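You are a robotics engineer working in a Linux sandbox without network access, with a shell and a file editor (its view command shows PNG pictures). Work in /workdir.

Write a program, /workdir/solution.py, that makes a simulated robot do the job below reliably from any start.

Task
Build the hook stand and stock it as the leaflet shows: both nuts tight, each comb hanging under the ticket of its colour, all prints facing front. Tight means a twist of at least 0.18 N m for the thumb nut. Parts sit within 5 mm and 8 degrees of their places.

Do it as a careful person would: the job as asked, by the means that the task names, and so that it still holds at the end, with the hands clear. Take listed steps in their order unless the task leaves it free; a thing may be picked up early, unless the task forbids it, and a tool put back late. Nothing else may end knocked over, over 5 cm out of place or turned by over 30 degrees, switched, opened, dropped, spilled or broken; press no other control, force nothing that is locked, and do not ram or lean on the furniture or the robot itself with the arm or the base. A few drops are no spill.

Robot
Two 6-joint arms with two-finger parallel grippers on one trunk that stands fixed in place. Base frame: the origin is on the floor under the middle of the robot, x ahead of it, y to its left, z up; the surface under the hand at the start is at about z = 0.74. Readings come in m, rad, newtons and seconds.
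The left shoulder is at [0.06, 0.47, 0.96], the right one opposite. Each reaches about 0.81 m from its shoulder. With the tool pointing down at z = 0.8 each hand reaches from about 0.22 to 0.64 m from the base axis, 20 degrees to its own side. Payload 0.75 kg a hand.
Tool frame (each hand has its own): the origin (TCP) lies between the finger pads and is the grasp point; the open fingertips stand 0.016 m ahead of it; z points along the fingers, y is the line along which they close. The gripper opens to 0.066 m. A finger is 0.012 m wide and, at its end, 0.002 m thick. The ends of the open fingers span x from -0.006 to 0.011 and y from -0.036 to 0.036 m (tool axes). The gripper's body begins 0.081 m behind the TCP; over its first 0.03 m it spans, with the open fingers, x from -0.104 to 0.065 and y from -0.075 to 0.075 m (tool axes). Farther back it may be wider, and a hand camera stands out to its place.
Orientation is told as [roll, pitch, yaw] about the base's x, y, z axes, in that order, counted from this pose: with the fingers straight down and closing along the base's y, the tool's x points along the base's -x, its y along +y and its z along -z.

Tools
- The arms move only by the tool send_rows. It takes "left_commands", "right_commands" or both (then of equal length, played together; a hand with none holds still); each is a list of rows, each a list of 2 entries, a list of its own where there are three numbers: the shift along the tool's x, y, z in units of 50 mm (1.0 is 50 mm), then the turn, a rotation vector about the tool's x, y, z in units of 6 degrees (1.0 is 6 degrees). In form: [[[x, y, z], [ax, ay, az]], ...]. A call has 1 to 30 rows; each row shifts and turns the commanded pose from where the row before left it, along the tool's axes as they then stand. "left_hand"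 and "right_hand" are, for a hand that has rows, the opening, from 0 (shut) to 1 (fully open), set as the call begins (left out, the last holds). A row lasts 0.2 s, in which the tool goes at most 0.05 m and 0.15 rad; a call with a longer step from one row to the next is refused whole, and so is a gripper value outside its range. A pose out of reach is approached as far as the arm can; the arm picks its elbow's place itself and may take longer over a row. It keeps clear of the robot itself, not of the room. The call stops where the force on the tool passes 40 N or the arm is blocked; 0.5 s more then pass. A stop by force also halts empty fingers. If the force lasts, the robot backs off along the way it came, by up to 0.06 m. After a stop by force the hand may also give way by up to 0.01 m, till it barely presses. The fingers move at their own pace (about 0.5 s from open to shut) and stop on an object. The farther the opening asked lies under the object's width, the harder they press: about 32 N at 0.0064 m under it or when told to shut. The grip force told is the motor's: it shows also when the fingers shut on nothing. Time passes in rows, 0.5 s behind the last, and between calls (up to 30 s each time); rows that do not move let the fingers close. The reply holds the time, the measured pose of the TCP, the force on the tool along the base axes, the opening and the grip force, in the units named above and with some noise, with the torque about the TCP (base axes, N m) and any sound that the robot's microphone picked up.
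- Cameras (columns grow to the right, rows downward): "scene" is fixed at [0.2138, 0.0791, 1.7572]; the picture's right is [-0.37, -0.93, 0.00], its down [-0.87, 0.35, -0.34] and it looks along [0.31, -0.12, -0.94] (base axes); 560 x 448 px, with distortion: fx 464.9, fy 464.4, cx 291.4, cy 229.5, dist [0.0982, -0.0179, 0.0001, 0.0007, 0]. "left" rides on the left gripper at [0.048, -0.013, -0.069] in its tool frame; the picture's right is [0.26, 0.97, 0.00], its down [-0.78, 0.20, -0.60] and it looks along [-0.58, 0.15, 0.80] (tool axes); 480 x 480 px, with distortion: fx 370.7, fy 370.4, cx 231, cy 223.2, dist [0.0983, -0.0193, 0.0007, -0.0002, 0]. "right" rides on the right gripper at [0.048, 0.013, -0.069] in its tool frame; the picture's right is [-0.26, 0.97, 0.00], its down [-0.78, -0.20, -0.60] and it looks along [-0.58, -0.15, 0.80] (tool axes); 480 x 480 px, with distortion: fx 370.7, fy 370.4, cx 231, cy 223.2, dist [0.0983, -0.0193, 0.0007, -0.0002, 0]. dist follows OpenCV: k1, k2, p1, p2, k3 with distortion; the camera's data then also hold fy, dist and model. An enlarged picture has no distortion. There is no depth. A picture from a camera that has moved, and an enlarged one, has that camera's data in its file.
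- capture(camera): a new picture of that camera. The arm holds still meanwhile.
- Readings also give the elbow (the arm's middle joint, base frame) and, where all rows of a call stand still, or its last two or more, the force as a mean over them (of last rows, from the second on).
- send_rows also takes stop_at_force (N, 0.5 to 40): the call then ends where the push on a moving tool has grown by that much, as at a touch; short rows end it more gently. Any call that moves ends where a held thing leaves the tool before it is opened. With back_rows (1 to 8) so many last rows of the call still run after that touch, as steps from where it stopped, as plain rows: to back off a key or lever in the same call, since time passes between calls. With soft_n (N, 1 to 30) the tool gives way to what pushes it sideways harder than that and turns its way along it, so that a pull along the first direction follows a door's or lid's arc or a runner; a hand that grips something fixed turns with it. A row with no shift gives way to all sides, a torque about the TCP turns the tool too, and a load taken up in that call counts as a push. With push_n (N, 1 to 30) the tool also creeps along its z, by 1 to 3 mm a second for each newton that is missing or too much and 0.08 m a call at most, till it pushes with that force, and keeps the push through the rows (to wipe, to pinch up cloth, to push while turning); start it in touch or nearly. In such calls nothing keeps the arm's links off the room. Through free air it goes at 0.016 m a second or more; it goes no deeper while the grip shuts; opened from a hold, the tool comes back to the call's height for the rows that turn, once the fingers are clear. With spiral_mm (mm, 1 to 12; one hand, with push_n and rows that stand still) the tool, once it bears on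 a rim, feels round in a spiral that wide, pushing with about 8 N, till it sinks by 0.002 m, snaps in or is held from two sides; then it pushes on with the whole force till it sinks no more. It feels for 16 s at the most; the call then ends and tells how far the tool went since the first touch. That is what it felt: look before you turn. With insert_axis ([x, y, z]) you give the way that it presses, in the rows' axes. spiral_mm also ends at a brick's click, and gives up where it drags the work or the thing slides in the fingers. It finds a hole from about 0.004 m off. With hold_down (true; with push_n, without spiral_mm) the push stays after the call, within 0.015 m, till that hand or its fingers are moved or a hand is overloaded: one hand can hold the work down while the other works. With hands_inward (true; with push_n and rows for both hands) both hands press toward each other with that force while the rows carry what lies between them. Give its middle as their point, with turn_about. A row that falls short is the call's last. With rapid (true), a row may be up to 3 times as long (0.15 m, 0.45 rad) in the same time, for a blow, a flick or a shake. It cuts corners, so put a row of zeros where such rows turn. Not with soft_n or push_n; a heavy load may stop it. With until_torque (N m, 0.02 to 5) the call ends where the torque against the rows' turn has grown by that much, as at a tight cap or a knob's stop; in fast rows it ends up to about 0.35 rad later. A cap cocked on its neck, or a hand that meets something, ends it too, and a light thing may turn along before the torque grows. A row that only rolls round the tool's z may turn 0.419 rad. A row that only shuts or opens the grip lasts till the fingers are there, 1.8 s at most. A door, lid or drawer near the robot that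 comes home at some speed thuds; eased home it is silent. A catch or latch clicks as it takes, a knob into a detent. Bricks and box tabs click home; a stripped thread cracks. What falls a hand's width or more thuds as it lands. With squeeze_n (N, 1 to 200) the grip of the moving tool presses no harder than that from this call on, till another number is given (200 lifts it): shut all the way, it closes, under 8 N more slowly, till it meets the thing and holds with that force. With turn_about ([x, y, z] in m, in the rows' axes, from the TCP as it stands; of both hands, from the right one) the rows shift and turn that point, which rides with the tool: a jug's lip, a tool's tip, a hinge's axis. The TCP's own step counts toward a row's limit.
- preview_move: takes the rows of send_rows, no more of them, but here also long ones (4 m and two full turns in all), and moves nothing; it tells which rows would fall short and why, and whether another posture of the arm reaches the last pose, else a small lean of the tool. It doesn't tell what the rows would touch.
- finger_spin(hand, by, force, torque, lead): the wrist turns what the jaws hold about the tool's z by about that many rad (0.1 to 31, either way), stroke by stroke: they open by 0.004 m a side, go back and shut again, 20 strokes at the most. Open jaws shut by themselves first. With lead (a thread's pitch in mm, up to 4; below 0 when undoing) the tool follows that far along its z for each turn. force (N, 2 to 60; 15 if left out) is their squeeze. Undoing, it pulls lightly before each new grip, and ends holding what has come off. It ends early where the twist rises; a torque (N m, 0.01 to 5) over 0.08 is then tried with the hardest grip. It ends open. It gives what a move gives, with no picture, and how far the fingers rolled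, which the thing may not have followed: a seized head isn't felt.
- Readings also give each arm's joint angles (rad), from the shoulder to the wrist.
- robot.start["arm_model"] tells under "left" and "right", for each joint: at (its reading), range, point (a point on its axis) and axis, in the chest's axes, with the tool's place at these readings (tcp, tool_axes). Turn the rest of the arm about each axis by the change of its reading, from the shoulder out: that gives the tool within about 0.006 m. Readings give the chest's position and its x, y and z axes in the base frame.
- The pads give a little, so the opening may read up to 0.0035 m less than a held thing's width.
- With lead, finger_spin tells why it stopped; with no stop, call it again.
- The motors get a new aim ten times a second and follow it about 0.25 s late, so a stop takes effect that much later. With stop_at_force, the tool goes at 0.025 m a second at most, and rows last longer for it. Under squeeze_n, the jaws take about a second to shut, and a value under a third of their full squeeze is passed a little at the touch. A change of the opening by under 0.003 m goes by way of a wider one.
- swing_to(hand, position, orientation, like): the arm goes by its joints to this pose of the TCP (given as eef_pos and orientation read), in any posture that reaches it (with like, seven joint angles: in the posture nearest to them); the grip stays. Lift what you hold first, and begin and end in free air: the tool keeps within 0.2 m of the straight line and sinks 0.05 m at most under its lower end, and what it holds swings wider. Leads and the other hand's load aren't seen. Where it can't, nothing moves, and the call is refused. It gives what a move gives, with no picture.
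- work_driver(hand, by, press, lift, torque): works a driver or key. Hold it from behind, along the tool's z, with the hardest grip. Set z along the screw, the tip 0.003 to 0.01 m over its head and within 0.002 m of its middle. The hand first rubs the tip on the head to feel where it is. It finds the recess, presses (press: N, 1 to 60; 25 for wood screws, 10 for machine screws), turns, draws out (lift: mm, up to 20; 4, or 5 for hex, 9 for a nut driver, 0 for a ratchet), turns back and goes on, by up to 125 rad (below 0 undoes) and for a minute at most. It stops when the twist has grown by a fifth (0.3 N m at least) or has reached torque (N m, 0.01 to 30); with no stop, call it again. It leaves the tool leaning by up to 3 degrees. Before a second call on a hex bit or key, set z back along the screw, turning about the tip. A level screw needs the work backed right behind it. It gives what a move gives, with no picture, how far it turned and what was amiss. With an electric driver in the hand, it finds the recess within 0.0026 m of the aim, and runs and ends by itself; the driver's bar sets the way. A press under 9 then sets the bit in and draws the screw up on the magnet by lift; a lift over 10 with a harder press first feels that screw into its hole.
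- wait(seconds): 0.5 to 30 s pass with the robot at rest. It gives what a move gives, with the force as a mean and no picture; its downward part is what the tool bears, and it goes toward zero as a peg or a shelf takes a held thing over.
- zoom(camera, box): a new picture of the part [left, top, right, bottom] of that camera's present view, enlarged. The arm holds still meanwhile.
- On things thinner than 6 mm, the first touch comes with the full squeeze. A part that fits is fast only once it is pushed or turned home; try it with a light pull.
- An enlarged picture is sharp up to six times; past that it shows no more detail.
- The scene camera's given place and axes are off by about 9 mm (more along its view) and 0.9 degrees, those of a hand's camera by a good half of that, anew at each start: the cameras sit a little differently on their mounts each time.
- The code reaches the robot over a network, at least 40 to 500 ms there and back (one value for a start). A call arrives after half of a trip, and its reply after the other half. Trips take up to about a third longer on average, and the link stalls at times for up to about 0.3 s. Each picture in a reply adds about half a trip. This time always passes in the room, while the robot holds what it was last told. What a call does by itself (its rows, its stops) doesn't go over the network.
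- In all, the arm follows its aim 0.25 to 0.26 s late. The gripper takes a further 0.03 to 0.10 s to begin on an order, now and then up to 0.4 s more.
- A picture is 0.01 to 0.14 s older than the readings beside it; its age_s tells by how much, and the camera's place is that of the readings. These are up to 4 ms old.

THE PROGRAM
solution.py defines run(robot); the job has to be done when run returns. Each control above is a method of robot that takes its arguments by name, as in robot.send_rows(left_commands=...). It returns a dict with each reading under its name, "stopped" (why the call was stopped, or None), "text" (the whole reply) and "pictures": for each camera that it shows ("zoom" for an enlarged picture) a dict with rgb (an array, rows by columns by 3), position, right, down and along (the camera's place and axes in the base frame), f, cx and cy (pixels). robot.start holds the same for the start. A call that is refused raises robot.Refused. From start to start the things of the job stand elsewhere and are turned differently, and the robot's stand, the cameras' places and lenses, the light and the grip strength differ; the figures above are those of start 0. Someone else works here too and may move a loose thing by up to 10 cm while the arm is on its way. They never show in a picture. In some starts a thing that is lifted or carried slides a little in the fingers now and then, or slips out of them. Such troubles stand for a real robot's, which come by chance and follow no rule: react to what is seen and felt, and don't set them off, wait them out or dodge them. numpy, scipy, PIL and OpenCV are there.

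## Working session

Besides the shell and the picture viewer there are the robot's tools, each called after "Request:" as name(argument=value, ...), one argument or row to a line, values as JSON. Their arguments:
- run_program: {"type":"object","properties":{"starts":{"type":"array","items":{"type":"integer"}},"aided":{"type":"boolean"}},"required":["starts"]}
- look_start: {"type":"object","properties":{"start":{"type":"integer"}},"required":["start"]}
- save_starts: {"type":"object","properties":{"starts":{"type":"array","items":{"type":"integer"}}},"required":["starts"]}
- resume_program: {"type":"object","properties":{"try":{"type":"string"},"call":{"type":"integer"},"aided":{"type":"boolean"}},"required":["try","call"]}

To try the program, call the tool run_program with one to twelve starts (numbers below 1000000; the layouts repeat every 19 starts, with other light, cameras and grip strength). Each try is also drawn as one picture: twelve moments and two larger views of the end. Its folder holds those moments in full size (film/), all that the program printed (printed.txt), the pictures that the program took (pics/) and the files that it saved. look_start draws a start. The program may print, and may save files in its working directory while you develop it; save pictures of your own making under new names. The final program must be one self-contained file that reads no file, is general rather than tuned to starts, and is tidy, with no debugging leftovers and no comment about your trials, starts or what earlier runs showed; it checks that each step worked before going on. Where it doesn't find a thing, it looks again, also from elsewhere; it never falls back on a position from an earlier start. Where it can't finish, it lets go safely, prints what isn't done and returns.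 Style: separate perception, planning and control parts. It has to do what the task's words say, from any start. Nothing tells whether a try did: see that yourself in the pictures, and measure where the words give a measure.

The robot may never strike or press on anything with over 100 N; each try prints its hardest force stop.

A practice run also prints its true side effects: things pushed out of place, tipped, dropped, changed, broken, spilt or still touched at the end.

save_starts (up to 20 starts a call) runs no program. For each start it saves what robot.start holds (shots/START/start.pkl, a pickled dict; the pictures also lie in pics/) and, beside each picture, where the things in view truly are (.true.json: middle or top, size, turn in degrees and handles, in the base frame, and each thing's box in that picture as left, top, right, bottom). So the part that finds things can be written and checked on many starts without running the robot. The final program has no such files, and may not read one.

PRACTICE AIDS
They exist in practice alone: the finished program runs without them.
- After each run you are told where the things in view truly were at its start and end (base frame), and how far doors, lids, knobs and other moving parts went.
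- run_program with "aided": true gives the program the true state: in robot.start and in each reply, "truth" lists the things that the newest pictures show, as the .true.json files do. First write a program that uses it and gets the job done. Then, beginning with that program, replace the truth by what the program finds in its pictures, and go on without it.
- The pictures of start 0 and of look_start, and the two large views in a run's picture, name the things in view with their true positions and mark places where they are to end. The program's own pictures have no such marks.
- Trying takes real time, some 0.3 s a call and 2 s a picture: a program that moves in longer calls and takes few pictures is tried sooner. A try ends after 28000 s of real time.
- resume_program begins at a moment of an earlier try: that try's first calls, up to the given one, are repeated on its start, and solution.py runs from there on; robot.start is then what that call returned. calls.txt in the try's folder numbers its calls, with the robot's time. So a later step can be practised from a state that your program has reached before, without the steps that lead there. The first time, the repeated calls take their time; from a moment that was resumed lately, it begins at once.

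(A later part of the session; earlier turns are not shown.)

```bash
cd /workdir; cat src/e_plan.py
```

```text
# ======================================================================================
# Planning: grasps, routes for the parts, paths for the arms, places to watch from
# ======================================================================================

STANDOFF, LOOK_WIDTH = 45 * MM, 56 * MM

Grasps = namedtuple("Grasps", "poses widths costs")
# A part goes from where it is to a place: the hand's pose on the part, and how wide the jaws open at either end.
Move = namedtuple("Move", "cost part arm grasp width place openings")


def back(distance):
    return pose((0, 0, -distance))


class Blocks:
    """Shapes at their places as six-sided blocks, each with the room that it wants round it."""

    def __init__(self, items):
        self.corners = np.concatenate([apply(T, shape.hulls) for shape, T, _ in items])
        self.normals = np.concatenate([shape.hull_normals @ T[:3, :3].T for shape, T, _ in items])
        self.room = np.concatenate([np.full(len(shape.hulls), room * MM) for shape, _, room in items])
        self.low, self.high = self.corners.min(1), self.corners.max(1)

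    @classmethod
    def of(cls, frames):
        return cls([(frame.shape, frame.world, 0) for frame in frames])

    def clearance(self, other, far=12 * MM):
        """The least gap to other blocks beyond the room wanted, or far if it is more than that."""
        room = self.room[:, None] + other.room
        rough = np.maximum(self.low[:, None] - other.high, other.low - self.high[:, None]).max(2)
        i, j = np.nonzero(rough - room < far)
        if not len(i):
            return far
        own, their = self.normals[i], other.normals[j]
        skew = unit(cross(own[:, :3, None], their[:, None, :3]).reshape(-1, 9, 3) + 1e-9)
        axes = np.concatenate([own, their, skew], 1).transpose(0, 2, 1)
        own, their = self.corners[i] @ axes, other.corners[j] @ axes
        gaps = np.maximum(own.min(1) - their.max(1), their.min(1) - own.max(1)).max(1)
        return min(far, (np.maximum(gaps, rough[i, j]) - room[i, j]).min())


class Planner:
    """Chooses how things are to be done; it moves nothing."""
    RELAY_COST, CONTENT = 2.5, 4.5

    def __init__(self, world, arms, eyes):
        self.world, self.arms, self.eyes = world, arms, eyes
        self.grasp_sets, self.reserved, self.failed = {}, [], []

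    def other(self, arm):
        return self.arms[1 - self.arms.index(arm)]

    def obstacles(self, *without, also=()):
        world = self.world
        things = [thing for thing in world.things() if set(without).isdisjoint(thing.chain())]
        held = [arm.held for arm in self.arms if arm.hand not in also]
        return Blocks.of([thing for thing in things if thing not in held] + world.bounds + list(also))

    @staticmethod
    def gripper(arm, T, width, room=(6.0, 1.5)):
        fingers = [(finger.shape, T @ pose((0, sign * width / 2, 0)), room[1])
                   for finger, sign in zip(arm.fingers, (1, -1))]
        return [(arm.hand.shape, T, room[0])] + fingers

    def body(self, arm, T, width, room=(6.0, 1.5)):
        limbs = arm.links.chain(arm.calibration.true_joints(T))
        root = arm.calibration.mounts()[0]
        return self.gripper(arm, T, width, room) + [(limb.shape, root @ P, 15) for limb, P in zip(arm.limbs, limbs)]

    def grasps(self, part):
        """All poses of a hand on a part in which it touches the part with the fingertips alone."""
        if part.kind not in self.grasp_sets:
            found, blocks = [], Blocks([(part.shape, np.eye(4), 0)])
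            pinch = PINCH * (UP if part.kind == "nut" else 1)
            for site, flip, angle in itertools.product(KINDS[part.kind].sites, (1, -1), range(0, 360, 10)):
                across, along = site.axis * flip, rot(site.axis * angle * DEG) @ unit(site.axis * site.axis[2] - UP)
                rotation = np.column_stack([np.cross(across, along), across, along])
                T, width = pose(np.multiply(site.point, MM) - rotation @ pinch, rotation), site.width * MM
                trials = [(0, width + 2 * MM)] + [(d * MM, width + 10 * MM) for d in (0, 15, 30)]
                if all(Blocks(self.gripper(self.arms[0], T @ back(d), w, (5.0, 0.3))).clearance(blocks, MM) > 0
                       for d, w in trials):
                    found.append((T, width, site.cost))
            self.grasp_sets[part.kind] = Grasps(*map(np.array, zip(*found)))
        return self.grasp_sets[part.kind]

    def misgivings(self, arm, part):
        """For each grasp, its own cost and what the failures of grasps like it add."""
        grasps = self.grasps(part)
        costs = grasps.costs.copy()
        for move in self.failed:
            if move.part is part and move.arm is arm:
                costs += 1.2 * (np.abs(grasps.poses - move.grasp).max((1, 2)) < 0.2)
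        return costs

    def efforts(self, arm, part, place, grasps=None):
        """For each grasp, how awkward it is to hold the part at a place; infinite where the arm cannot."""
        grasps, seat = self.grasps(part).poses if grasps is None else grasps, place.pose()
        hands = seat @ grasps
        strain = arm.strain(np.stack([hands, hands @ back(STANDOFF), place.pose(place.length) @ grasps])).max(0)
        tilt = np.arccos(np.clip(-hands[:, 2, 2], -1, 1))
        lever = apply(seat, part.shape.balance) - hands[:, :3, 3] - hands[:, :3, :3] @ PINCH
        torque = np.abs((cross(lever, UP) * hands[:, :3, 1]).sum(1)) * KINDS[part.kind].weight / (30 * MM)
        allowed = (strain < 1) & (tilt < 1.6)
        if part.kind == "nut" and place.depth:
            allowed &= (grasps[:, 2, 2] < -0.99) & (arm.calibration.true_joints(hands)[:, 5] < 0)
        return np.where(allowed, 2.5 * strain ** 2 + 0.4 * tilt ** 2 + torque, np.inf)

    def room(self, arm, part, place, grasp, width, obstacles, picking):
        """What the nearness of other things costs at one end of a move, and the best opening there."""
        hand = place.pose() @ grasp
        marks = np.union1d(place.marks[1:], [place.length / 2])
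        least = min(Blocks(self.body(arm, place.pose(s) @ grasp, width)).clearance(obstacles) for s in marks)
        if picking:
            looking = Blocks(self.body(arm, hand @ back(STANDOFF), max(LOOK_WIDTH, width + 10 * MM), (10.0, 5.0)))
            least = min(least, looking.clearance(obstacles))
        options = [(np.inf, 0.0)]
        for extra, cost in ((18 * MM, 0.0), (10 * MM, 0.25)) if least > 0 else ():
            opening = min(width + extra, arm.FULL_WIDTH)
            gap = min(least, *(Blocks(self.body(arm, hand @ back(d * MM), opening)).clearance(obstacles)
                               for d in (0, 12, 28, 45)))
            if gap > 0:
                options.append((cost + 1.5 * (1 - gap / (12 * MM)) ** 2, opening))
        return min(options)

    def choices(self, part, source, target):
        """Arms, grasps and turns that can take a part from one place to another, the easiest first."""
        found = []
        for arm in self.arms:
            first = self.efforts(arm, part, source) + self.misgivings(arm, part)
            for turn in part.turns if np.isfinite(first).any() else ():
                place = target.turned(target.seat @ turn)
                costs = first + self.efforts(arm, part, place)
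                found += [(costs[index], arm, index, place) for index in np.nonzero(np.isfinite(costs))[0]]
        return sorted(found, key=lambda choice: choice[0])

    def move(self, part, source, target, obstacles):
        """The best move between two places, or None."""
        grasps, best, picks = self.grasps(part), None, {}
        for cost, arm, index, place in self.choices(part, source, target)[:150]:
            if best and cost > best.cost - 0.3:
                break
            grasp, width = grasps.poses[index], grasps.widths[index]
            if (arm, index) not in picks:
                picks[arm, index] = self.room(arm, part, source, grasp, width, obstacles, True)
            pick_cost, pick_opening = picks[arm, index]
            if cost + pick_cost < (best.cost if best else np.inf):
                place_cost, place_opening = self.room(arm, part, place, grasp, width, obstacles, False)
                if cost + pick_cost + place_cost < (best.cost if best else np.inf):
                    best = Move(cost + pick_cost + place_cost, part, arm, grasp, width, place,
                                (pick_opening, place_opening))
        return best

    def source(self, part, obstacles):
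        """The place that a part must be taken from, or None if it carries something or something lies over it."""
        source = part.place.turned(part.local)
        lifts = np.arange(source.depth + 8 * MM, source.length, 6 * MM)
        free = all(Blocks([(part.shape, source.pose(s), 0)]).clearance(obstacles, MM) > -MM for s in lifts)
        return source if free and not self.world.load(part) else None

    def route(self, part, target):
        """The first move on the best way of a part to a place, by way of another place if need be; or None."""
        obstacles = self.obstacles(part)
        source = self.source(part, obstacles)
        best = source and self.move(part, source, target, obstacles)
        if source and not (best and best.cost < self.CONTENT):
            detour = self.detour(part, source, self.relays(part, target, obstacles), target, obstacles, obstacles)
            if detour and not (best and best.cost < detour.cost):
                return detour
        return best

    def relays(self, part, target, obstacles):
        """The places, other than its target, in which a part can wait."""
        places = [place for place in self.world.vacancies(part.kind) if part.kind != "nut"
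                  and gap_between(place.pose(), target.pose())[0] > 0.01
                  and (place.parent is not self.world.table or part.kind == "hook")]
        return places + (self.spots(part, obstacles) if part.kind not in FLAT else [])

    def unloading(self, move, again):
        """Where a part that is still held after a mishap goes: to its place again, to wait, or just down."""
        part, arm = move.part, move.arm
        obstacles, grasp = self.obstacles(part), inv(part.local)
        holders = [place for place in self.world.vacancies(part.kind) if place.parent is self.world.table]
        for places in ([move.place] * again, self.relays(part, move.place, obstacles), holders, self.spots(part, obstacles)):
            places = [place.turned(place.seat @ turn) for place in places for turn in part.turns]
            efforts = np.array([self.efforts(arm, part, place, grasp[None])[0] for place in places])
            for k in np.argsort(efforts)[:min(30, np.isfinite(efforts).sum())]:
                cost, opening = self.room(arm, part, places[k], grasp, move.width, obstacles, False)
                if cost < np.inf:
                    return move._replace(grasp=grasp, place=places[k], openings=(opening, opening))
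        raise Trouble(f"there is no place to put the {part.name} down")

    def detour(self, part, source, relays, target, obstacles, later):
        """The move to the best of these places from which the part can go on to the target."""
        extra = self.grasps(part).costs
        ends = [{arm: np.min([self.efforts(arm, part, end.turned(end.seat @ turn)) for turn in turns], 0) + extra
                 for arm in self.arms} for end, turns in ((source, part.turns[:1]), (target, part.turns))]
        ranked, best = [], None
        for relay in relays:
            there = {arm: np.min([self.efforts(arm, part, relay.turned(relay.seat @ turn)) for turn in part.turns], 0)
                     for arm in self.arms}
            cost = sum(min((end[arm] + there[arm]).min() for arm in self.arms) for end in ends)
            if not relay.depth and cost < np.inf:
                above = Blocks([(SHAPES["head room"], pose(relay.pose()[:3, 3]), 0)])
                cost += KINDS[part.kind].weight + 0.9 * any(above.clearance(near, MM) < 0 for near in (obstacles, later))
            ranked.append((cost + self.RELAY_COST, relay))
        for cost, relay in sorted(ranked, key=lambda entry: entry[0])[:25]:
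            if cost == np.inf or (best and cost > best.cost - 1.0):
                break
            first = self.move(part, source, relay, obstacles)
            second = first and self.move(part, first.place, target, later)
            if second and not (best and best.cost < first.cost + second.cost + self.RELAY_COST):
                best = first._replace(cost=first.cost + second.cost + self.RELAY_COST)
        return best

    def spots(self, part, obstacles):
        """Free places on the table and the mats where a part can be set down."""
        world, found = self.world, []
        lies = [T for T in part.lies if tilt_of(T) < (0.01 if part.kind != "hook" else 1.6)]
        lies = lies if part.kind not in FLAT else [np.eye(4)]
        yaws, step = {"bar": ((0, 90), 35), "hook": (range(0, 360, 60), 95)}.get(part.kind, ((0,), 45))
        across = [*range(-5, 470, step), *range(-5 - step, -440, -step), -458, 470]
        along = [*range(-136, 130, step), *(-125, -114) * (part.kind == "nut")]
        for x, y, yaw, lie in itertools.product(along, across, yaws, lies):
            T = world.table.world @ at(x, y, 0, yaw) @ lie
            corners = apply(T, part.shape.bounds)
            middle = corners.mean(0)
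            corners += unit(corners - middle) * 10 * MM
            grounds = [world.ground(corner) for corner in corners]
            kit = apply(inv(world.table.world), corners) / MM
            if np.ptp(grounds) < MM and kit[:, 0].min() > TABLE_FRONT and kit[:, 1].min() > TABLE_END:
                T = shifted(T, UP * (grounds[0] - TABLE_HEIGHT))
                blocks = Blocks([(part.shape, shifted(T, UP * 21 * MM), 14)])
                if all(blocks.clearance(others, MM) > 0 for others in [obstacles, *self.reserved]):
                    found.append(world.spot(T))
        return found

    def stow(self, part, stand, onward, gone=()):
        """The move to a spot that is not reserved, or None. When its turn comes, the part can be taken up there;
        with onward, it can go straight to its place on this stand."""
        world, obstacles = self.world, self.obstacles(part, *gone)
        built = [done for done in stand.parts if world.STEPS.index(done.kind) < world.STEPS.index(part.kind)]
        source, later = self.source(part, obstacles), self.obstacles(part, world.base, *gone, also=built)
        spots = self.spots(part, obstacles) if source else []
        if onward and spots:
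            further_left = sum(other.world[1, 3] > part.world[1, 3] for other in world.of_kind(part.kind))
            return self.detour(part, source, spots, stand.targets(part.kind)[further_left], obstacles, later)
        spots.sort(key=lambda spot: min([choice[0] for choice in self.choices(part, source, spot)], default=np.inf))
        trips = [(there.cost + again.cost, there) for spot in spots[:40]
< truncated lines 253-277 >
...   self.reserved = [swept]
        for part in filter(in_the_way, stuck):
            raise Trouble(f"the {part.name} cannot be put out of the base's way")
        self.reserved = []
        return None

    def base_goal(self):
        """Where the stand faces the robot with all its places in reach of the hands."""
        x, y, _ = apply(inv(self.world.table.world), [0.38, 0.0, TABLE_HEIGHT]) / MM
        return self.world.table.world @ at(max(x, TABLE_FRONT + 80), np.clip(y, MATS_Y[1][1] + 186, MATS_Y[0][0] - 186))

    def base_way(self):
        """Poses that lead the base to its goal. A wide turn is made midway between the mats.

        Half a turn goes the way round in which the arm that has farther to reach ends up with the nearer end.
        """
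        start, goal = self.world.base.world, self.base_goal()
        yaw, turn = yaw_of(start), wrap(yaw_of(goal) - yaw_of(start))
        stops = [(*start[:2, 3], yaw), (*goal[:2, 3], yaw + turn)]
        if abs(turn) > 25 * DEG:
            x, y, _ = apply(self.world.table.world, np.array([8, (MATS_Y[0][0] + MATS_Y[1][1]) / 2, 0]) * MM)
            if abs(turn) > 160 * DEG and turn * y < 0:
                turn -= np.sign(turn) * 2 * np.pi
            stops[1:] = [(x, y, yaw), (x, y, yaw + turn), (*goal[:2, 3], yaw + turn)]
        way = stops[:1]
        for first, last in zip(stops, stops[1:]):
            change = np.subtract(last, first)
            count = round((np.linalg.norm(change[:2]) + 0.17 * abs(change[2])) / 0.015)
            way += [first + change * (k + 1) / count for k in range(count)]
        return np.array([pose((x, y, TABLE_HEIGHT), about_z(yaw)) for x, y, yaw in way])

    def coverage(self, arm, way):
        """For each grasp on the base, its cost and how many poses of a way the arm can follow with it."""
        base = self.world.base
        hands = way[:, None] @ self.grasps(base).poses
        strain = np.maximum(arm.strain(hands), arm.strain(hands @ back(STANDOFF)))
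        jumps = np.abs(np.diff(arm.calibration.true_joints(hands), axis=0, prepend=np.nan)).max(2) > 0.6
        costs = 0.5 * self.efforts(arm, base, base.place.turned(base.local)) + self.grasps(base).costs
        return costs, np.cumprod((strain < 0.95) & ~jumps, 0).sum(0)

    def tow(self, arm, index, way, obstacles):
        """A hand's part in sliding the base, and the hand's blocks for as long as it has room on the way."""
        base, bodies = self.world.base, []
        grasp, width = self.grasps(base).poses[index], self.grasps(base).widths[index]
        with_load = Blocks.of([thing for thing in self.world.things() + self.world.bounds if thing is not base])
        cost, opening = self.room(arm, base, base.place.turned(base.local), grasp, width, with_load, True)
        for T in way if cost < np.inf else ():
            body = Blocks([item for d in (0, STANDOFF) for item in self.body(arm, T @ grasp @ back(d), opening, (10, 3))])
            if body.clearance(obstacles, MM) < 0:
                break
            bodies.append(body)
        return Move(cost, base, arm, grasp, width, base.place, (opening, opening)), bodies

    def slide(self, way):
        """The grips that take the heavy base farthest along a way, and the poses that they cover.

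        The last grasp of each arm stands for none: one hand alone only draws the base nearer, by its middle.
        """
        obstacles, points = self.obstacles(self.world.base), self.grasps(self.world.base).poses[:, :2, 3]
        (left, left_counts), (right, right_counts) = (self.coverage(arm, way) for arm in self.arms)
        costs = np.full((len(points) + 1,) * 2, np.inf)
        costs[:-1, :-1] = (left[:, None] + right + 1.0 / (np.linalg.norm(points[:, None] - points, axis=2) + 0.01)
                           + np.linalg.norm(points[:, None] + points, axis=2) / 0.12)
        costs[:-1, -1], costs[-1, :-1] = (cost + 16 + np.abs(points[:, 1]) / 0.02 for cost in (left, right))
        counts, tows = np.minimum.outer(np.append(left_counts, 5), np.append(right_counts, 5)), {}
        for _ in range(400):
            scores = np.where(counts >= min(3, len(way)), costs - 0.4 * counts, np.inf)
            pair = np.unravel_index(scores.argmin(), scores.shape)
            if scores[pair] == np.inf:
                break
            team, count = [(arm, k) for arm, k in zip(self.arms, pair) if k < len(points)], counts[pair]
            for arm, k in set(team) - set(tows):
                line = counts[k] if arm is self.arms[0] else counts[:, k]
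                tows[arm, k] = self.tow(arm, k, way[:line.max()], obstacles)
                np.minimum(line, len(tows[arm, k][1]), out=line)
            if counts[pair] == count and len(team) == 2:
                apart = [a.clearance(b, MM) > 0 for a, b in zip(*(tows[member][1] for member in team))]
                counts[pair] = np.cumprod(apart).sum()
            if counts[pair] == count:
                return [tows[member][0] for member in team], way[:count]
        raise Trouble("there is no way to slide the base")

    def posture(self, arm, joints, width):
        """An arm on its way, with what it holds."""
        upper, fore, T = arm.calibration.chain(joints)
        items = self.gripper(arm, T, width, (6.0, 3.0)) + [(limb.shape, P, 15) for limb, P in zip(arm.limbs, (upper, fore))]
        return Blocks(items + ([(arm.held.shape, T @ arm.held.local, 4)] if arm.held else []))

    def path(self, arm, goal, width, margin):
        """Postures that lead to the goal by straight legs, which away from the ends keep a margin; or None."""
        obstacles, ends = self.obstacles(also=self.other(arm).body), [arm.joints, goal]
        tight = [min(self.posture(arm, end, width).clearance(obstacles) - MM, 0) for end in ends]
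        if tight[1] < -5 * MM:
            return None
        nodes = ends + [via for end in ends for via in self.vias(arm, end)] + [self.parking(arm)]
        marks = [apply(arm.calibration.tool(end), PINCH) for end in ends]

        def free(a, b):
            shift, turn = gap_between(arm.links.tool(a), arm.links.tool(b))
            count = int((shift + 0.17 * turn + 0.1 * np.abs(b - a).max()) / (12 * MM)) + 2
            for share in sorted(np.linspace(0, 1, count), key=lambda share: (share * 7 + 0.5) % 1):
                joints = a + (b - a) * share
                tip = apply(arm.calibration.tool(joints), PINCH)
                need = min(margin, *(least + 0.3 * max(np.linalg.norm(tip - mark) - 15 * MM, 0)
                                      for least, mark in zip(tight, marks)))
                if self.posture(arm, joints, width).clearance(obstacles, margin + MM) < need:
                    return False
            return True

        def length(a, b):
            return 0.3 + np.abs((b - a) * [2, 2, 1.5, 0.7, 0.7, 0.7]).max()

        done, queue = set(), [(0.0, 0.0, [0])]
        while queue:
            _, cost, trail = heapq.heappop(queue)
            if trail[-1] in done or (len(trail) > 1 and not free(nodes[trail[-2]], nodes[trail[-1]])):
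                continue
            if trail[-1] == 1:
                return [nodes[k] for k in trail[1:]]
            done.add(trail[-1])
            for k in set(range(len(nodes))) - done:
                total = cost + length(nodes[trail[-1]], nodes[k])
                heapq.heappush(queue, (total + (k != 1) * length(nodes[k], goal), total, trail + [k]))
        return None

    @staticmethod
    def vias(arm, joints):
        """Postures above and behind a posture, with the hand turned the same way."""
        T = arm.calibration.tool(joints)
        inward = unit((arm.links.shoulder - T[:3, 3] + T[:3, 2] * arm.links.hand) * [1, 1, 0])
        shifts = [UP * up + inward * pull for up, pull in ((0.04, 0.005), (0.09, 0.02), (0.15, 0.05), (0.24, 0.12))]
        shifts += [-T[:3, 2] * 0.06, [-0.06, 0, 0.02], inward * 0.12 + UP * 0.06]
        vias = [arm.calibration.joints_for(shifted(T, shift)) for shift in shifts]
        return [via for via in vias if arm.links.strain(via) < 1.3 and np.abs(via - joints).max() < 1.3]

    def parking(self, arm):
        """A folded posture in which the arm hides least of the table from the scene camera."""
        spots = np.array(list(itertools.product(np.arange(0.25, 0.7, 0.04), np.arange(-0.56, 0.57, 0.04), [0.76])))
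        camera, options = self.eyes.scene_camera.world, []
        seen = apply(inv(camera), spots)
        for waist in (-0.3, 0.1, 0.5, 0.9, 1.3, 1.7):
            joints = np.array([arm.sign * waist, -0.6, 1.95, 0.0, 1.6, 0.0])
            body = [Frame("", T, None, frame.shape) for frame, T in zip(arm.body, arm.links.chain(joints))]
            hidden = (Caster(camera, body).cast(seen[:, :2] / seen[:, 2:])[0] < 8).sum()
            options.append((hidden + 3 * waist, joints))
        return min(options, key=lambda option: option[0])[1]

    def viewpoints(self, arm, point, distances, heights):
        """Poses of a hand whose camera looks at a point: the easiest one for each place of the camera."""
        found = []
        for distance, height, bearing in itertools.product(distances, heights, range(0, 360, 20)):
            along = about_z(bearing * DEG) @ about_y(height * DEG) @ X
            right = unit(np.cross(along, UP))
            camera = pose(point - along * distance, np.column_stack([right, np.cross(along, right), along]))
            hands = np.array([camera @ at(yaw=roll) for roll in range(0, 360, 30)]) @ inv(arm.camera.local)
            strain = arm.strain(hands) + 0.1 * np.abs(arm.calibration.true_joints(hands) - arm.joints).max(1)
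            found += [[hands[k] for k in np.argsort(strain)[:4] if strain[k] < 0.9]]
        return [hands for hands in found if hands]

    def inspections(self, arm):
        """Poses, well clear of all things, from which a hand's camera sees its own side of the kit in different ways."""
        obstacles, chosen = self.obstacles(also=self.other(arm).body), []
        for x, y in ((0, 290), (110, 280), (60, 120), (0, 210)):
            point = apply(self.world.table.world, np.array([x, arm.sign * y, 20]) * MM)
            hands = [T for group in self.viewpoints(arm, point, (0.27,), (45, 65)) for T in group
                     if Blocks(self.body(arm, T, arm.FULL_WIDTH, (45.0, 45.0))).clearance(obstacles, MM) > 0]
            if hands:
                postures = arm.calibration.true_joints(np.array(hands))
                known = arm.calibration.true_joints(np.array([arm.hand.world, *chosen]))
                novelty = np.linalg.norm(postures[:, None] - known, axis=2).min(1)
                chosen.append(hands[np.argmin(np.abs(novelty - 1.3) + arm.links.strain(postures))])
        return chosen

    def rounds(self, first):
        """Arms and points of the table to look at in a search, beginning with this point if there is one."""
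        points = apply(self.world.table.world, np.array(list(itertools.product((-80, 130), range(-400, 500, 200), [0]))) * MM)
        points = points[np.argsort(points[:, 1], kind="stable")]
        for point in ([] if first is None else [first]) + list(points):
            for arm in self.arms:
                if arm.sign * point[1] > -0.1:
                    yield arm, point

    def outlooks(self, arm, point, heights):
        """Poses, well clear of all things, from which a hand's camera looks at a point."""
        obstacles = self.obstacles(also=self.other(arm).body)
        for hands in self.viewpoints(arm, point, (0.28,), heights):
            yield from itertools.islice((T for T in hands if Blocks(
                self.body(arm, T, arm.FULL_WIDTH, (35.0, 35.0))).clearance(obstacles, MM) > 0), 1)

    def overlook(self, arm, point):
        """An easy pose from which a hand's camera looks down at a point as steeply as it can; or None."""
        for height in (75, 55, 38):
            if hands := list(self.outlooks(arm, point, (height,))):
                return min(hands, key=arm.strain)
        return None

    def vantage(self, arm, parts):
        """The pose from which a hand's camera shows these parts best; or None."""
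        middle = np.mean([apply(part.world, part.shape.middle) for part in parts], 0)
        fit, options = Fit([self.eyes.lenses[arm]], parts, self.eyes.scenery(), {arm.hand: doubt(1, 1)}), [(0.0, None)]
        for T in list(self.outlooks(arm, middle, (20, 40, 65))):
            with arm.imagined(T):
                fit.sample()
            options.append((sum(fit.count(part) ** 0.5 for part in parts), T))
        return max(options, key=lambda option: option[0])[1]

    def lookout(self, watcher, part, place, avoid=None):
        """Where the free hand best sees a held part at the mouth of a place; None if it may stay where it is."""
        worker, eyes = self.other(watcher), self.eyes
        hands = [place.pose(s) @ inv(part.local) for s in (0, place.length)]
        hands += [hands[0] @ back(STANDOFF)]
        busy = Blocks([item for T in hands for item in self.body(worker, T, 0.04, (12.0, 12.0))])
        obstacles, tips = self.obstacles(also=worker.body), apply(place.pose(place.depth), part.tips)
        carriers = place.parent.chain()[:-1]
        free = {part: eyes.doubt_of(part), worker.hand: doubt(2, 0.3), watcher.hand: doubt(2, 0.3)}
        free.update({carrier: eyes.doubt_of(carrier) for carrier in carriers[:1]})
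        fit = Fit([], [part, *(carriers or self.world.mats)], eyes.scenery(), free, limit=80)

        def foresee(*views):
            fit.views = views
            return fit.foresee()

        def blur(T, others=None):
            with watcher.imagined(T):
                others = foresee(eyes.lenses[worker], *eyes.foreseen(None, tips)) if others is None else others
                fit.normal = np.eye(len(others)) + 0.3 * others + foresee(*eyes.foreseen(watcher, tips))
            return np.mean([np.linalg.norm(fit.spread(part, place.parent, tip)[:3] * [1, 1, 0.5]) for tip in part.tips])

        def clear(T):
            blocks = Blocks(self.body(watcher, T, watcher.FULL_WIDTH, (22.0, 22.0)))
            return blocks.clearance(obstacles, MM) > 0 and blocks.clearance(busy, MM) > 0

        hands = [T for group in self.viewpoints(watcher, tips.mean(0), (0.2, 0.3), (12, 30, 50))
                 for T in itertools.islice(filter(clear, group), len(tips))
                 if avoid is None or gap_between(T, avoid)[0] > 0.06]
        with watcher.imagined(watcher.calibration.tool(self.parking(watcher))):
            usual = foresee(eyes.lenses[worker], *eyes.foreseen(None, tips))
        options = [(blur(T), T) for T in sorted(hands, key=lambda T: blur(T, usual))[:8]]
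        if avoid is None and clear(watcher.hand.world):
            options.append((0.8 * blur(watcher.hand.world), None))
        if not options:
            raise Trouble(f"there is no place from which to watch the {part.name}")
        return min(options, key=lambda option: option[0])[1]
```

```bash
cd /workdir; sed -n 250,282p src/e_plan.py; cat src/h_job.py
```

```text
            return self.detour(part, source, spots, stand.targets(part.kind)[further_left], obstacles, later)
        spots.sort(key=lambda spot: min([choice[0] for choice in self.choices(part, source, spot)], default=np.inf))
        trips = [(there.cost + again.cost, there) for spot in spots[:40]
                 if (there := self.move(part, source, spot, obstacles))
                 and (again := self.move(part, there.place, there.place, later))]
        return min(trips, key=lambda trip: trip[0], default=(0, None))[1]

    def clearing(self, way):
        """The next move that puts a loose part out of the base's way, if any; the long bar has first choice of a spot."""
        world = self.world
        swept, stand = Blocks([(world.base.shape, T, 10) for T in way]), world.finished(way[-1])
        loose = [part for part in world.known() if part is not world.base and not part.place.depth]
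        bars, small = ([part for part in loose if (part.kind == "bar") == long] for long in (True, False))

        def in_the_way(part):
            return any(Blocks.of([part]).clearance(zone, MM) <= 0 for zone in self.reserved)

        self.reserved = [swept]
        foreseen = [self.stow(bar, stand, True, small) or self.stow(bar, stand, False, small)
                    for bar in filter(in_the_way, bars)]
        kept, stuck = [Blocks([(move.part.shape, move.place.pose(), 20)]) for move in foreseen if move], []
        for onward, part in itertools.product((True, False), small + bars):
            self.reserved = [swept] + kept * (part in small)
            if in_the_way(part):
                if move := self.stow(part, stand, onward):
                    return move
                stuck.append(part)
        self.reserved = [swept]
        for part in filter(in_the_way, stuck):
            raise Trouble(f"the {part.name} cannot be put out of the base's way")
        self.reserved = []
        return None



# ======================================================================================
# The job
# ======================================================================================

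class Job:
    """Goes through the leaflet's steps. After a mishap it frees the hands, looks round and carries on from there."""
    MOST_STEPS, MOST_MISHAPS_IN_A_ROW, MOST_LOADED_SLIDES = 130, 9, 4

    def __init__(self, robot):
        self.world, self.arms = World(), [Arm(robot, side) for side in ("left", "right")]
        self.eyes = Eyes(robot, self.world, self.arms)
        self.planner = Planner(self.world, self.arms, self.eyes)
        self.hands = Hands(self.world, self.arms, self.eyes, self.planner)
        self.mishaps = Trouble, robot.Refused
        self.move, self.doubted, self.in_a_row = None, set(), 0
        self.surveyed, self.uncalibrated, self.looked, self.inspected = False, list(self.arms), False, False
        self.loaded_slides = 0

    def survey(self):
        world, eyes = self.world, self.eyes
        for arm in self.arms:
            arm.follow([self.planner.parking(arm)], width=arm.FULL_WIDTH)
        views = eyes.find_kit()
        eyes.check_holders(views)
        for part in world.parts:
            if not part.parent and eyes.locate(views, part) < eyes.SURE:
                self.doubted.add(part)
        self.surveyed = True

    def calibrate(self, arm):
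        looks = []
        for T in self.planner.inspections(arm):
            self.hands.travel(arm, T, arm.FULL_WIDTH)
            looks.append((self.eyes.capture(arm), arm.joints))
        seen = self.eyes.calibrate(arm, looks)
        self.hands.park([arm])
        if not seen:
            raise Trouble(f"the {arm.side} hand's camera does not see the kit")
        self.uncalibrated.remove(arm)

    def follow_base(self):
        """Finds where the base stands now; the arms make way for the scene camera only as far as they must."""
        free = [arm for arm in self.arms if not arm.held]
        for arms, least in (([], self.eyes.SURE), (free, self.eyes.SURE), (self.arms, self.eyes.SEEN)):
            self.hands.park(arms)
            if self.eyes.follow_base(least):
                return
        raise Missing(self.world.base)

    def look_round(self):
        """Checks the base, the loose parts and the doubted ones with the hands away, and looks for what is lost."""
        world, eyes = self.world, self.eyes
        if world.base.parent:
            self.follow_base()
        self.hands.park(self.arms)
        views, unsure = eyes.overview(), []
        for part in world.known():
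            if not part.place.depth and part is not world.base and eyes.absent(eyes.close_up(part), part):
                world.lose(part)
            elif part.place.depth and part in self.doubted and not part.tight:
                unsure += [part] * (eyes.absent(views, part) or (world.on_stand(part) and not part.seated))
        self.review(unsure)
        lost = [part for part in world.parts if not part.parent]
        for part in lost:
            if eyes.locate(views, part) < eyes.SURE:
                self.look_closer(part)
                views = eyes.overview()
        self.review([part for part in lost if world.on_stand(part)])
        self.doubted, self.looked = set(), True

    def review(self, parts):
        """Looks with all cameras at how parts sit in their places, and at what they carry.

        A part that is not seen there is lost, unless what rests on it is still in place.
        """
        world, eyes, lookers, views = self.world, self.eyes, [], []
        parts = set(parts)
        for part in world.parts:
            parts.update(world.burden(part) if part in parts else ())
        parts = [part for part in world.parts if part in parts and not part.tight]
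        if not parts:
            return
        points = [apply(part.world, part.shape.middle) for part in parts]
        for arm in self.arms:
            if (T := self.planner.vantage(arm, parts)) is not None:
                self.hands.travel(arm, T, arm.FULL_WIDTH)
                lookers.append(arm)
        for arm in lookers:
            views += [eyes.capture(arm)] + eyes.zooms(arm, points, 0.2)
        views += eyes.zooms(None, points, 0.2)
        seen = eyes.measure(views, parts[::-1]).seen
        for part in parts[::-1]:
            if world.burden(part):
                part.seated = True
            elif seen[part] < eyes.SEEN and not eyes.sight(views, part):
                world.lose(part)
            else:
                part.seated = part.place.holds(part, 1.25 if part.seated else 1.0)
        self.hands.park(self.arms)

    def look_closer(self, part):
        """Looks for a part with the hands' cameras: first where it may have been glimpsed, then all over."""
        world, eyes = self.world, self.eyes
        glimpse = part.parent and part.place.turned(part.local)
        for arm, point in self.planner.rounds(glimpse and apply(part.world, part.shape.middle)):
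            T = self.planner.overlook(arm, point)
            if T is not None:
                self.hands.travel(arm, T, arm.FULL_WIDTH)
                view = eyes.capture(arm)
                world.lose(part)
                eyes.measure([view])
                if eyes.search([view], part) > eyes.SURE:
                    break
                world.lose(part)
        if glimpse and not part.parent:
            world.put(part, glimpse)
        self.hands.park(self.arms)

    def base_astray(self):
        """Whether the base has to be slid; once it carries parts, only if it is far off, and not over and over."""
        base, goal = self.world.base, self.planner.base_goal()
        if not self.world.load(base):
            return not self.hands.near(base.world, goal)
        return not self.hands.near(base.world, goal, 3.0) and self.loaded_slides < self.MOST_LOADED_SLIDES

    def move_base(self):
        world, planner, eyes = self.world, self.planner, self.eyes
        if not self.looked:
            return self.look_round()
        self.loaded_slides += bool(world.load(world.base))
        if move := planner.clearing(planner.base_way()):
            return self.carry(move)
        moves, way = planner.slide(planner.base_way())
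        self.move = moves[0]
        self.hands.slide(moves, way)
        views = eyes.zooms(None, [world.base.world[:3, 3]], 0.45) + [eyes.capture(move.arm) for move in moves]
        if eyes.measure(views, [world.base], 3.0).seen[world.base] < eyes.SEEN:
            raise Missing(world.base)

    def carry(self, move):
        self.move = move
        self.hands.carry(move)
        self.looked = self.inspected = False

    def open_places(self):
        """The leaflet's places that are not yet properly filled, in order, each with the parts that may fill it."""
        world = self.world
        for kind in world.STEPS[1:]:
            places = world.targets(kind)[::-1 if kind in ("upright", "ticket") else 1]
            homes = [place and world.home(place, kind) for place in places]
            for i, place in enumerate(places):
                if not homes[i]:
                    sitting = [place and world.sitting(place, kind) for place in places]
                    taken = sitting if kind == "nut" else homes[:i]
                    parts = [part for part in world.of_kind(kind) if part not in taken]
                    parts = [sitting[i]] if sitting[i] else parts
                    yield kind, place, {part: 1.5 * (part in homes) for part in parts
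                                        if part.parent and place and part.colour == place.colour}

    def fill(self, kind, place, parts):
        moves = [move._replace(cost=move.cost + extra) for part, extra in parts.items()
                 if (move := self.planner.route(part, place))]
        if not moves:
            self.doubted.update(parts)
            raise Trouble(f"no {kind} can be brought to its place")
        self.carry(min(moves, key=lambda move: move.cost))

    def inspect(self):
        """Looks the finished stand over; what no longer sits well has to be done again."""
        self.follow_base()
        self.hands.park(self.arms)
        self.review([part for part in self.world.parts if part.kind in ("hook", "sign")])
        self.inspected = True

    def advance(self):
        """Does the next thing that is to be done; tells whether there was one."""
        world = self.world
        self.hands.disengage(self.move)
        if not self.surveyed:
            self.survey()
        elif self.uncalibrated:
            self.calibrate(self.uncalibrated[0])
        elif self.move and self.move.arm.held:
            self.follow_base()
            self.move = self.planner.unloading(self.move, self.in_a_row < 2)
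            self.hands.deliver(self.move)
        elif self.doubted:
            self.look_round()
        elif not world.base.parent:
            raise Missing(world.base)
        elif opening := next(self.open_places(), None):
            if self.base_astray():
                self.move_base()
            else:
                self.fill(*opening)
            self.in_a_row = 0
        elif not self.inspected:
            self.inspect()
        else:
            return False
        return True

    def note(self, mishap):
        print(f"Mishap: {mishap}.")
        self.in_a_row += 1
        if not isinstance(mishap, Moved):
            self.doubted.update([self.world.base, getattr(mishap, "part", self.world.base)])
            if self.move:
                self.doubted.update(link for link in [self.move.part, *self.move.place.parent.chain()]
                                    if link in self.world.parts)
                self.planner.failed.append(self.move)

    def work(self):
        for _ in range(self.MOST_STEPS):
            try:
                if not self.advance():
                    return
            except self.mishaps as mishap:
                self.note(mishap)
                if self.in_a_row > self.MOST_MISHAPS_IN_A_ROW:
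                    return

    def leave(self):
        """Puts down what is still held, takes the hands away and tells what is not done."""
        steps = [lambda: self.hands.disengage(self.move)]
        if self.move and self.move.arm.held:
            steps.append(lambda: self.move.arm.held and self.hands.deliver(self.planner.unloading(self.move, False)))
        for step in steps + [lambda arm=arm: self.hands.park([arm]) for arm in self.arms]:
            try:
                step()
            except self.mishaps as mishap:
                print(f"Mishap: {mishap}.")
        missing = [kind for kind, _, _ in self.open_places()]
        print("Not in place: " + ", ".join(missing) + "." if missing else "The stand is built and stocked.")


def run(robot):
    job = Job(robot)
    try:
        job.work()
    finally:
        job.leave()
```

```bash
cd /workdir; cat src/g_skills.py
```

```text
# ======================================================================================
# Control: taking parts and putting them in
# ======================================================================================

class Hands:
    """Carries out the planner's moves, looking before and after each touch."""
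    STROKE, TWIST = 2.7, 0.28

    def __init__(self, world, arms, eyes, planner):
        self.world, self.arms, self.eyes, self.planner = world, arms, eyes, planner

    def go(self, arm, goal, width=None, first=True):
        """Takes an arm to a posture. The other arm makes way if it has to; a tight way is the last resort."""
        planner, widest, other = self.planner, max(arm.width, width or 0), self.planner.other(arm)
        idle = first and not other.held and not other.opening and not self.parked(other)
        crowded = idle and planner.posture(arm, goal, widest).clearance(Blocks.of(other.body), 30 * MM) < 25 * MM
        path = None if crowded else planner.path(arm, goal, widest, 20 * MM)
        if path is None and idle:
            self.go(other, planner.parking(other), first=False)
            path = planner.path(arm, goal, widest, 20 * MM)
        path = path or planner.path(arm, goal, widest, 8 * MM) or planner.path(arm, goal, widest, 0.0)
        if path is None:
            raise Trouble(f"there is no free way for the {arm.side} arm")
        for joints in path:
            arm.follow([joints], 0.7 if arm.held else 1.0, width)

    def travel(self, arm, T, width=None):
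        self.go(arm, arm.calibration.joints_for(T), width)

    def parked(self, arm):
        return np.abs(arm.joints - self.planner.parking(arm)).max() < 0.1

    def park(self, arms):
        for arm in arms:
            if not self.parked(arm):
                self.go(arm, self.planner.parking(arm))

    def approach(self, arm, part, grasp, opening):
        """Brings the open fingers round a part."""
        planned = part.world
        self.travel(arm, planned @ grasp @ back(STANDOFF), max(LOOK_WIDTH, opening))
        for distances in ((24 * MM, 14 * MM), (8 * MM, 3 * MM, 0.0)):
            views = [self.eyes.capture(arm)]
            if not part.place.depth:
                views += self.eyes.zooms(None, [apply(part.world @ grasp, PINCH)], 0.2)
            if not self.eyes.sight(views, part):
                if not arm.opening:
                    raise Missing(part)
                continue
            shift, turn = gap_between(planned @ grasp, part.world @ grasp)
            if shift > 10 * MM or turn > 12 * DEG:
                raise Moved(f"the {part.name} lies otherwise than thought")
            if not arm.opening:
                arm.opening = opening
                arm.follow(arm.line(part.world @ grasp @ back(STANDOFF - 8 * MM)), 0.5, opening)
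            arm.creep(part.world @ grasp @ back(distance) for distance in distances)
        for _ in range(2):
            if np.linalg.norm(apply(arm.hand.world, PINCH) - apply(part.world @ grasp, PINCH)) > 1.8 * MM:
                arm.step_to(part.world @ grasp)

    def grip(self, move):
        arm, part = move.arm, move.part
        self.approach(arm, part, move.grasp, move.openings[0])
        arm.shut()
        if not self.has_hold(move) or arm.width > move.width + 3.5 * MM:
            raise Trouble(f"the fingers did not close on the {part.name} as they should")

    @staticmethod
    def has_hold(move):
        return move.arm.width > max(move.width - 5 * MM, 0.6 * MM)

    def slide(self, moves, way):
        """Draws the base through these poses; the hands aim ahead of it by as much as it takes to move it."""
        base = self.world.base
        for move in moves:
            self.grip(move)
        holds = {move.arm: inv(base.world) @ move.arm.hand.world for move in moves}
        ahead, limit = np.zeros(6), doubt((35, 35, 0), (0, 0, 10)).sizes
        for T in [*way[1:], *[way[-1]] * 4]:
            free = steer({arm: twisted(T, ahead) @ hold for arm, hold in holds.items()})
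            self.world.lay(base, self.held_base(holds))
            error = twist_between(base.world, T)
            if not free or np.linalg.norm(error[:3]) > 35 * MM or self.near(base.world, way[-1], 0.4):
                break
            ahead = np.clip(ahead + 0.6 * error, -limit, limit)
        steer({arm: arm.hand.world for arm in holds})
        for move in moves:
            self.withdraw(move.arm)

    @staticmethod
    def near(T, goal, scale=1.0):
        shift, turn = gap_between(T, goal)
        return shift < 12 * MM * scale and turn < 3 * DEG * scale

    @staticmethod
    def held_base(holds):
        """The level pose of the base that agrees best with the hands that hold it."""
        own = np.array([hold[:3, 3] + side * Y for hold in holds.values() for side in (-0.01, 0.01)])
        seen = np.array([apply(arm.hand.world @ inv(hold), points)
                         for (arm, hold), points in zip(holds.items(), own.reshape(-1, 2, 3))]).reshape(-1, 3)
        own, seen = (points[:, :2] @ [1, 1j] for points in (own, seen))
        turn = np.angle(np.vdot(own - own.mean(), seen - seen.mean()))
        origin = seen.mean() - own.mean() * np.exp(1j * turn)
        return pose((origin.real, origin.imag, TABLE_HEIGHT), about_z(turn))

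    def pick(self, move):
        arm, part = move.arm, move.part
        self.grip(move)
        arm.dock = part.place.turned(part.local)
        self.take_hold(arm, part, move.grasp)
        self.undock(arm)

    def undock(self, arm):
        """Draws a held part out along the way of its place; off a wire it goes in short steps."""
        part, place, hand = arm.held, arm.dock, arm.hand.world
        now = max(place.progress(part), 0)
        if place.play > 1:
            self.glide(arm, part, place, [*np.arange(now + 3.4 * MM, place.depth + 8 * MM, 8 * MM), place.length])
        else:
            lifts = [shifted(hand, place.offset(s) - place.offset(now)) for s in place.marks[place.marks > now]]
            arm.follow(arm.line(*lifts), 0.25)
        arm.dock = arm.opening = None

    @staticmethod
    def take_hold(arm, part, grasp):
        """Notes that a part is held: the pads have centred it and turned it square to themselves."""
        part.attach(arm.hand)
        part.place, part.seated, arm.held = None, False, part
        error = twist_between(pose(PINCH), part.local @ grasp @ pose(PINCH)) * [1, 0, 1, 0, 1, 0]
        part.local = twisted(pose(PINCH), error) @ inv(grasp @ pose(PINCH))

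    @staticmethod
    def withdraw(arm):
        opening, arm.opening = arm.opening, None
        arm.set_width(opening)
        arm.follow(arm.line(arm.hand.world @ back(STANDOFF)), 0.35)

    def watch(self, arm, part, place, wide):
        """Measures a held part against a place with all three cameras."""
        eyes, watcher = self.eyes, self.planner.other(arm)
        tips = (apply(part.world, part.tips) + apply(place.pose(place.depth), part.tips)) / 2
        views = eyes.zooms(None, tips, eyes.FIELD) + eyes.zooms(watcher, tips, eyes.FIELD)
        views += [eyes.capture(watcher)] if wide else []
        views += [eyes.capture(arm)]
        if not eyes.sight(views, part, None if place.parent is self.world.table else place.parent):
            raise Missing(part)

    @staticmethod
    def offsets(part, place):
        """How far each tip of a held part lies beside the way."""
        return apply(part.world, part.tips) - apply(place.pose(place.progress(part)), part.tips)

    def glide(self, arm, part, place, distances):
        """Steps along the way; a small error is only partly taken out, lest the sticky joints hunt."""
        point = apply(part.local, part.tips.mean(0))
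        lean = min(0.5 * DEG, 0.5 * MM / (np.ptp(part.tips, axis=0).max() / 2 + 1e-6))

        def aim(distance):
            error = self.offsets(part, place).mean(0)
            return shifted(place.pose(distance), 0.2 * error * (np.linalg.norm(error) < 1.5 * MM)) @ inv(part.local)

        arm.creep(map(aim, distances), point, lean)

    def line_up(self, arm, part, place):
        """Brings a held part to just before the mouth of a place."""
        for attempt in range(4):
            steps = place.depth + np.array([30, 20, 13, 8.5, 5.5, 3.5]) * MM
            self.glide(arm, part, place, steps[steps < place.progress(part) - MM])
            if not attempt:
                self.watch(arm, part, place, False)
            for left in (3, 2, 1, 0):
                error, distance = np.linalg.norm(self.offsets(part, place), axis=1).max(), place.progress(part)
                if error < (0.8 + 0.25 * attempt) * MM * place.play:
                    return
                if left and distance > place.depth + 0.8 * MM:
                    self.glide(arm, part, place, [max(distance - MM, place.depth + 0.3 * MM)])
            self.glide(arm, part, place, [place.depth + 14 * MM])
        raise Trouble(f"the {part.name} could not be lined up")

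    def push_home(self, arm, part, place):
        """Goes on along the way till the part is home or stuck, and eases off; gives the distance that is left."""
        stalls, lag = 0, arm.lag
        for _ in range(30):
            before = place.progress(part)
            inside = place.depth - before
            step = 3 * MM * (1 + stalls) if inside < 5 * MM or stalls else np.clip(before - MM, 3 * MM, 9 * MM)
            if place.play > 1:
                self.glide(arm, part, place, [max(before - step, 2.4 * MM)])
            elif inside < 1.5 * MM:
                self.glide(arm, part, place, [before - step])
            else:
                arm.step_to(shifted(arm.hand.world, place.offset(before - step) - place.offset(before)))
            after = place.progress(part)
            if place.play > 1 and after < 4.4 * MM and np.linalg.norm(self.offsets(part, place)) < 1.6 * MM:
                return 0.0
            stalls = stalls + 1 if before - after < MM else 0
            lag = lag if stalls else arm.lag
            if stalls >= (1 if after < 1.5 * MM else 3) or after < -1.5 * MM:
                break
        if stalls:
            arm.ease(lag)
        return place.progress(part)

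    def insert(self, arm, part, place):
        watcher, tried = self.planner.other(arm), None
        enough = place.depth - 2 * MM if part.kind == "nut" else 3 * MM * max(place.play - 0.5, 1)
        for attempt in range(4):
            if attempt % 2 == 0:
                lookout = self.planner.lookout(watcher, part, place, tried)
                if lookout is not None:
                    self.travel(watcher, lookout, watcher.FULL_WIDTH)
                tried = watcher.hand.world
            self.watch(arm, part, place, True)
            self.line_up(arm, part, place)
            if self.push_home(arm, part, place) < enough:
                return
            self.watch(arm, part, place, False)
            if place.progress(part) < enough:
                return
            self.glide(arm, part, place, np.arange(place.progress(part), place.depth + 14 * MM, 7 * MM)[1:])
        raise Trouble(f"the {part.name} does not go in")

    def set_down(self, arm, part, place):
        views = [self.eyes.capture(arm)] + self.eyes.close_up(part)
        if not self.eyes.sight(views, part):
            raise Missing(part)
        self.glide(arm, part, place, [12 * MM, 6 * MM])
        self.push_home(arm, part, place)

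    def start_thread(self, arm, nut, place):
        self.park([self.planner.other(arm)])
        arm.roll(self.STROKE, 0.25, until_torque=0.15)
        self.world.put(nut, place, place.pose(place.progress(nut)))
        arm.held = arm.dock = None

    def regrip(self, move, angle, squeeze):
        """Opens the fingers round a nut, turns the wrist back to an angle and shuts them on the stud's axis."""
        arm, nut = move.arm, move.part
        arm.set_width(arm.opening)
        arm.roll(angle)
        aim = nut.world @ at(yaw=wrap(yaw_of(arm.hand.world @ inv(move.grasp)) - yaw_of(nut.world)) / DEG) @ move.grasp
        for _ in range(2):
            if np.linalg.norm((aim - arm.hand.world)[:3, 3] * [1, 1, 0.6]) > 1.8 * MM:
                arm.step_to(aim, PINCH * UP, 1.5 * DEG)
        arm.shut(squeeze)
        if arm.width < move.width - 6 * MM:
            raise Missing(nut)

    def tighten(self, move, least_turns):
        """Spins a nut down with light, long strokes of the wrist, and pulls it tight with a slow one."""
        arm, nut, spun = move.arm, move.part, 0.0
        for _ in range(14):
            self.regrip(move, -self.STROKE, 12)
            binds = arm.roll(self.STROKE, 0.3, until_torque=0.1)
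            turns = (arm.joints[5] + self.STROKE) / (2 * np.pi)
            spun += turns
            nut.world = nut.place.pose(max(nut.place.progress(nut) - turns * PITCH * MM, MM))
            if binds:
                self.regrip(move, np.clip(arm.joints[5], -2.0, 1.2), 200)
                if arm.roll(arm.command[5] + 1.1, 0.04, until_torque=self.TWIST):
                    break
        else:
            raise Trouble("the nut does not get tight")
        if spun < least_turns:
            raise Trouble("the nut binds before it is down")
        nut.world, nut.seated = nut.place.pose(), True
        self.withdraw(arm)

    def release(self, arm):
        """Lets a held part go in the place where it is docked, draws back and looks at how it sits."""
        eyes, part, place, held_at = self.eyes, arm.held, arm.dock, arm.held.world
        if place.depth:
            self.world.put(part, place.rest or place)
        else:
            self.world.lay(part, shifted(place.pose(), self.offsets(part, place).mean(0)))
        arm.held = arm.dock = None
        self.withdraw(arm)
        points = apply(part.world, np.vstack([part.shape.middle, part.tips]))
        views = eyes.zooms(None, points, eyes.FIELD) + [eyes.capture(arm)]
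        views += eyes.zooms(self.planner.other(arm), points, eyes.FIELD) if place.depth else []
        if not eyes.sight(views, part, or_at=held_at):
            raise Missing(part)
        part.seated = part.place.holds(part)

    def deliver(self, move):
        arm, part, place = move.arm, move.part, move.place
        self.travel(arm, place.pose(place.length) @ inv(part.local))
        arm.dock, arm.opening = place, move.openings[1]
        if not place.depth:
            self.set_down(arm, part, place)
        else:
            self.insert(arm, part, place)
        if part.kind == "nut" and place.depth:
            self.start_thread(arm, part, place)
            self.tighten(move, 0.7 * THREAD_TURNS)
        else:
            self.release(arm)

    def carry(self, move):
        """Takes a part to a place. A nut that is on its stud already is eased by a stroke and screwed down again."""
        arm, part = move.arm, move.part
        if part.kind == "nut" and part.place.depth:
            self.approach(arm, part, move.grasp, move.openings[0])
            self.regrip(move, self.STROKE, 200)
            arm.roll(-self.STROKE, 0.15)
            self.tighten(move, 0.0)
        else:
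            self.pick(move)
            self.deliver(move)

    def disengage(self, move):
        """After a mishap, gets the hands clear of the places; a part that is caught in one is left there."""
        for arm in self.arms:
            part = arm.held
            if part and not self.has_hold(move):
                self.world.lose(part)
                arm.held = arm.dock = None
                arm.opening = None if arm.opening is None else arm.width
            elif part and arm.dock and arm.dock.progress(part) < max(arm.dock.depth - 3 * MM, 3 * MM):
                self.release(arm)
            elif part and arm.dock:
                self.undock(arm)
            if not arm.held and arm.opening:
                self.withdraw(arm)
```

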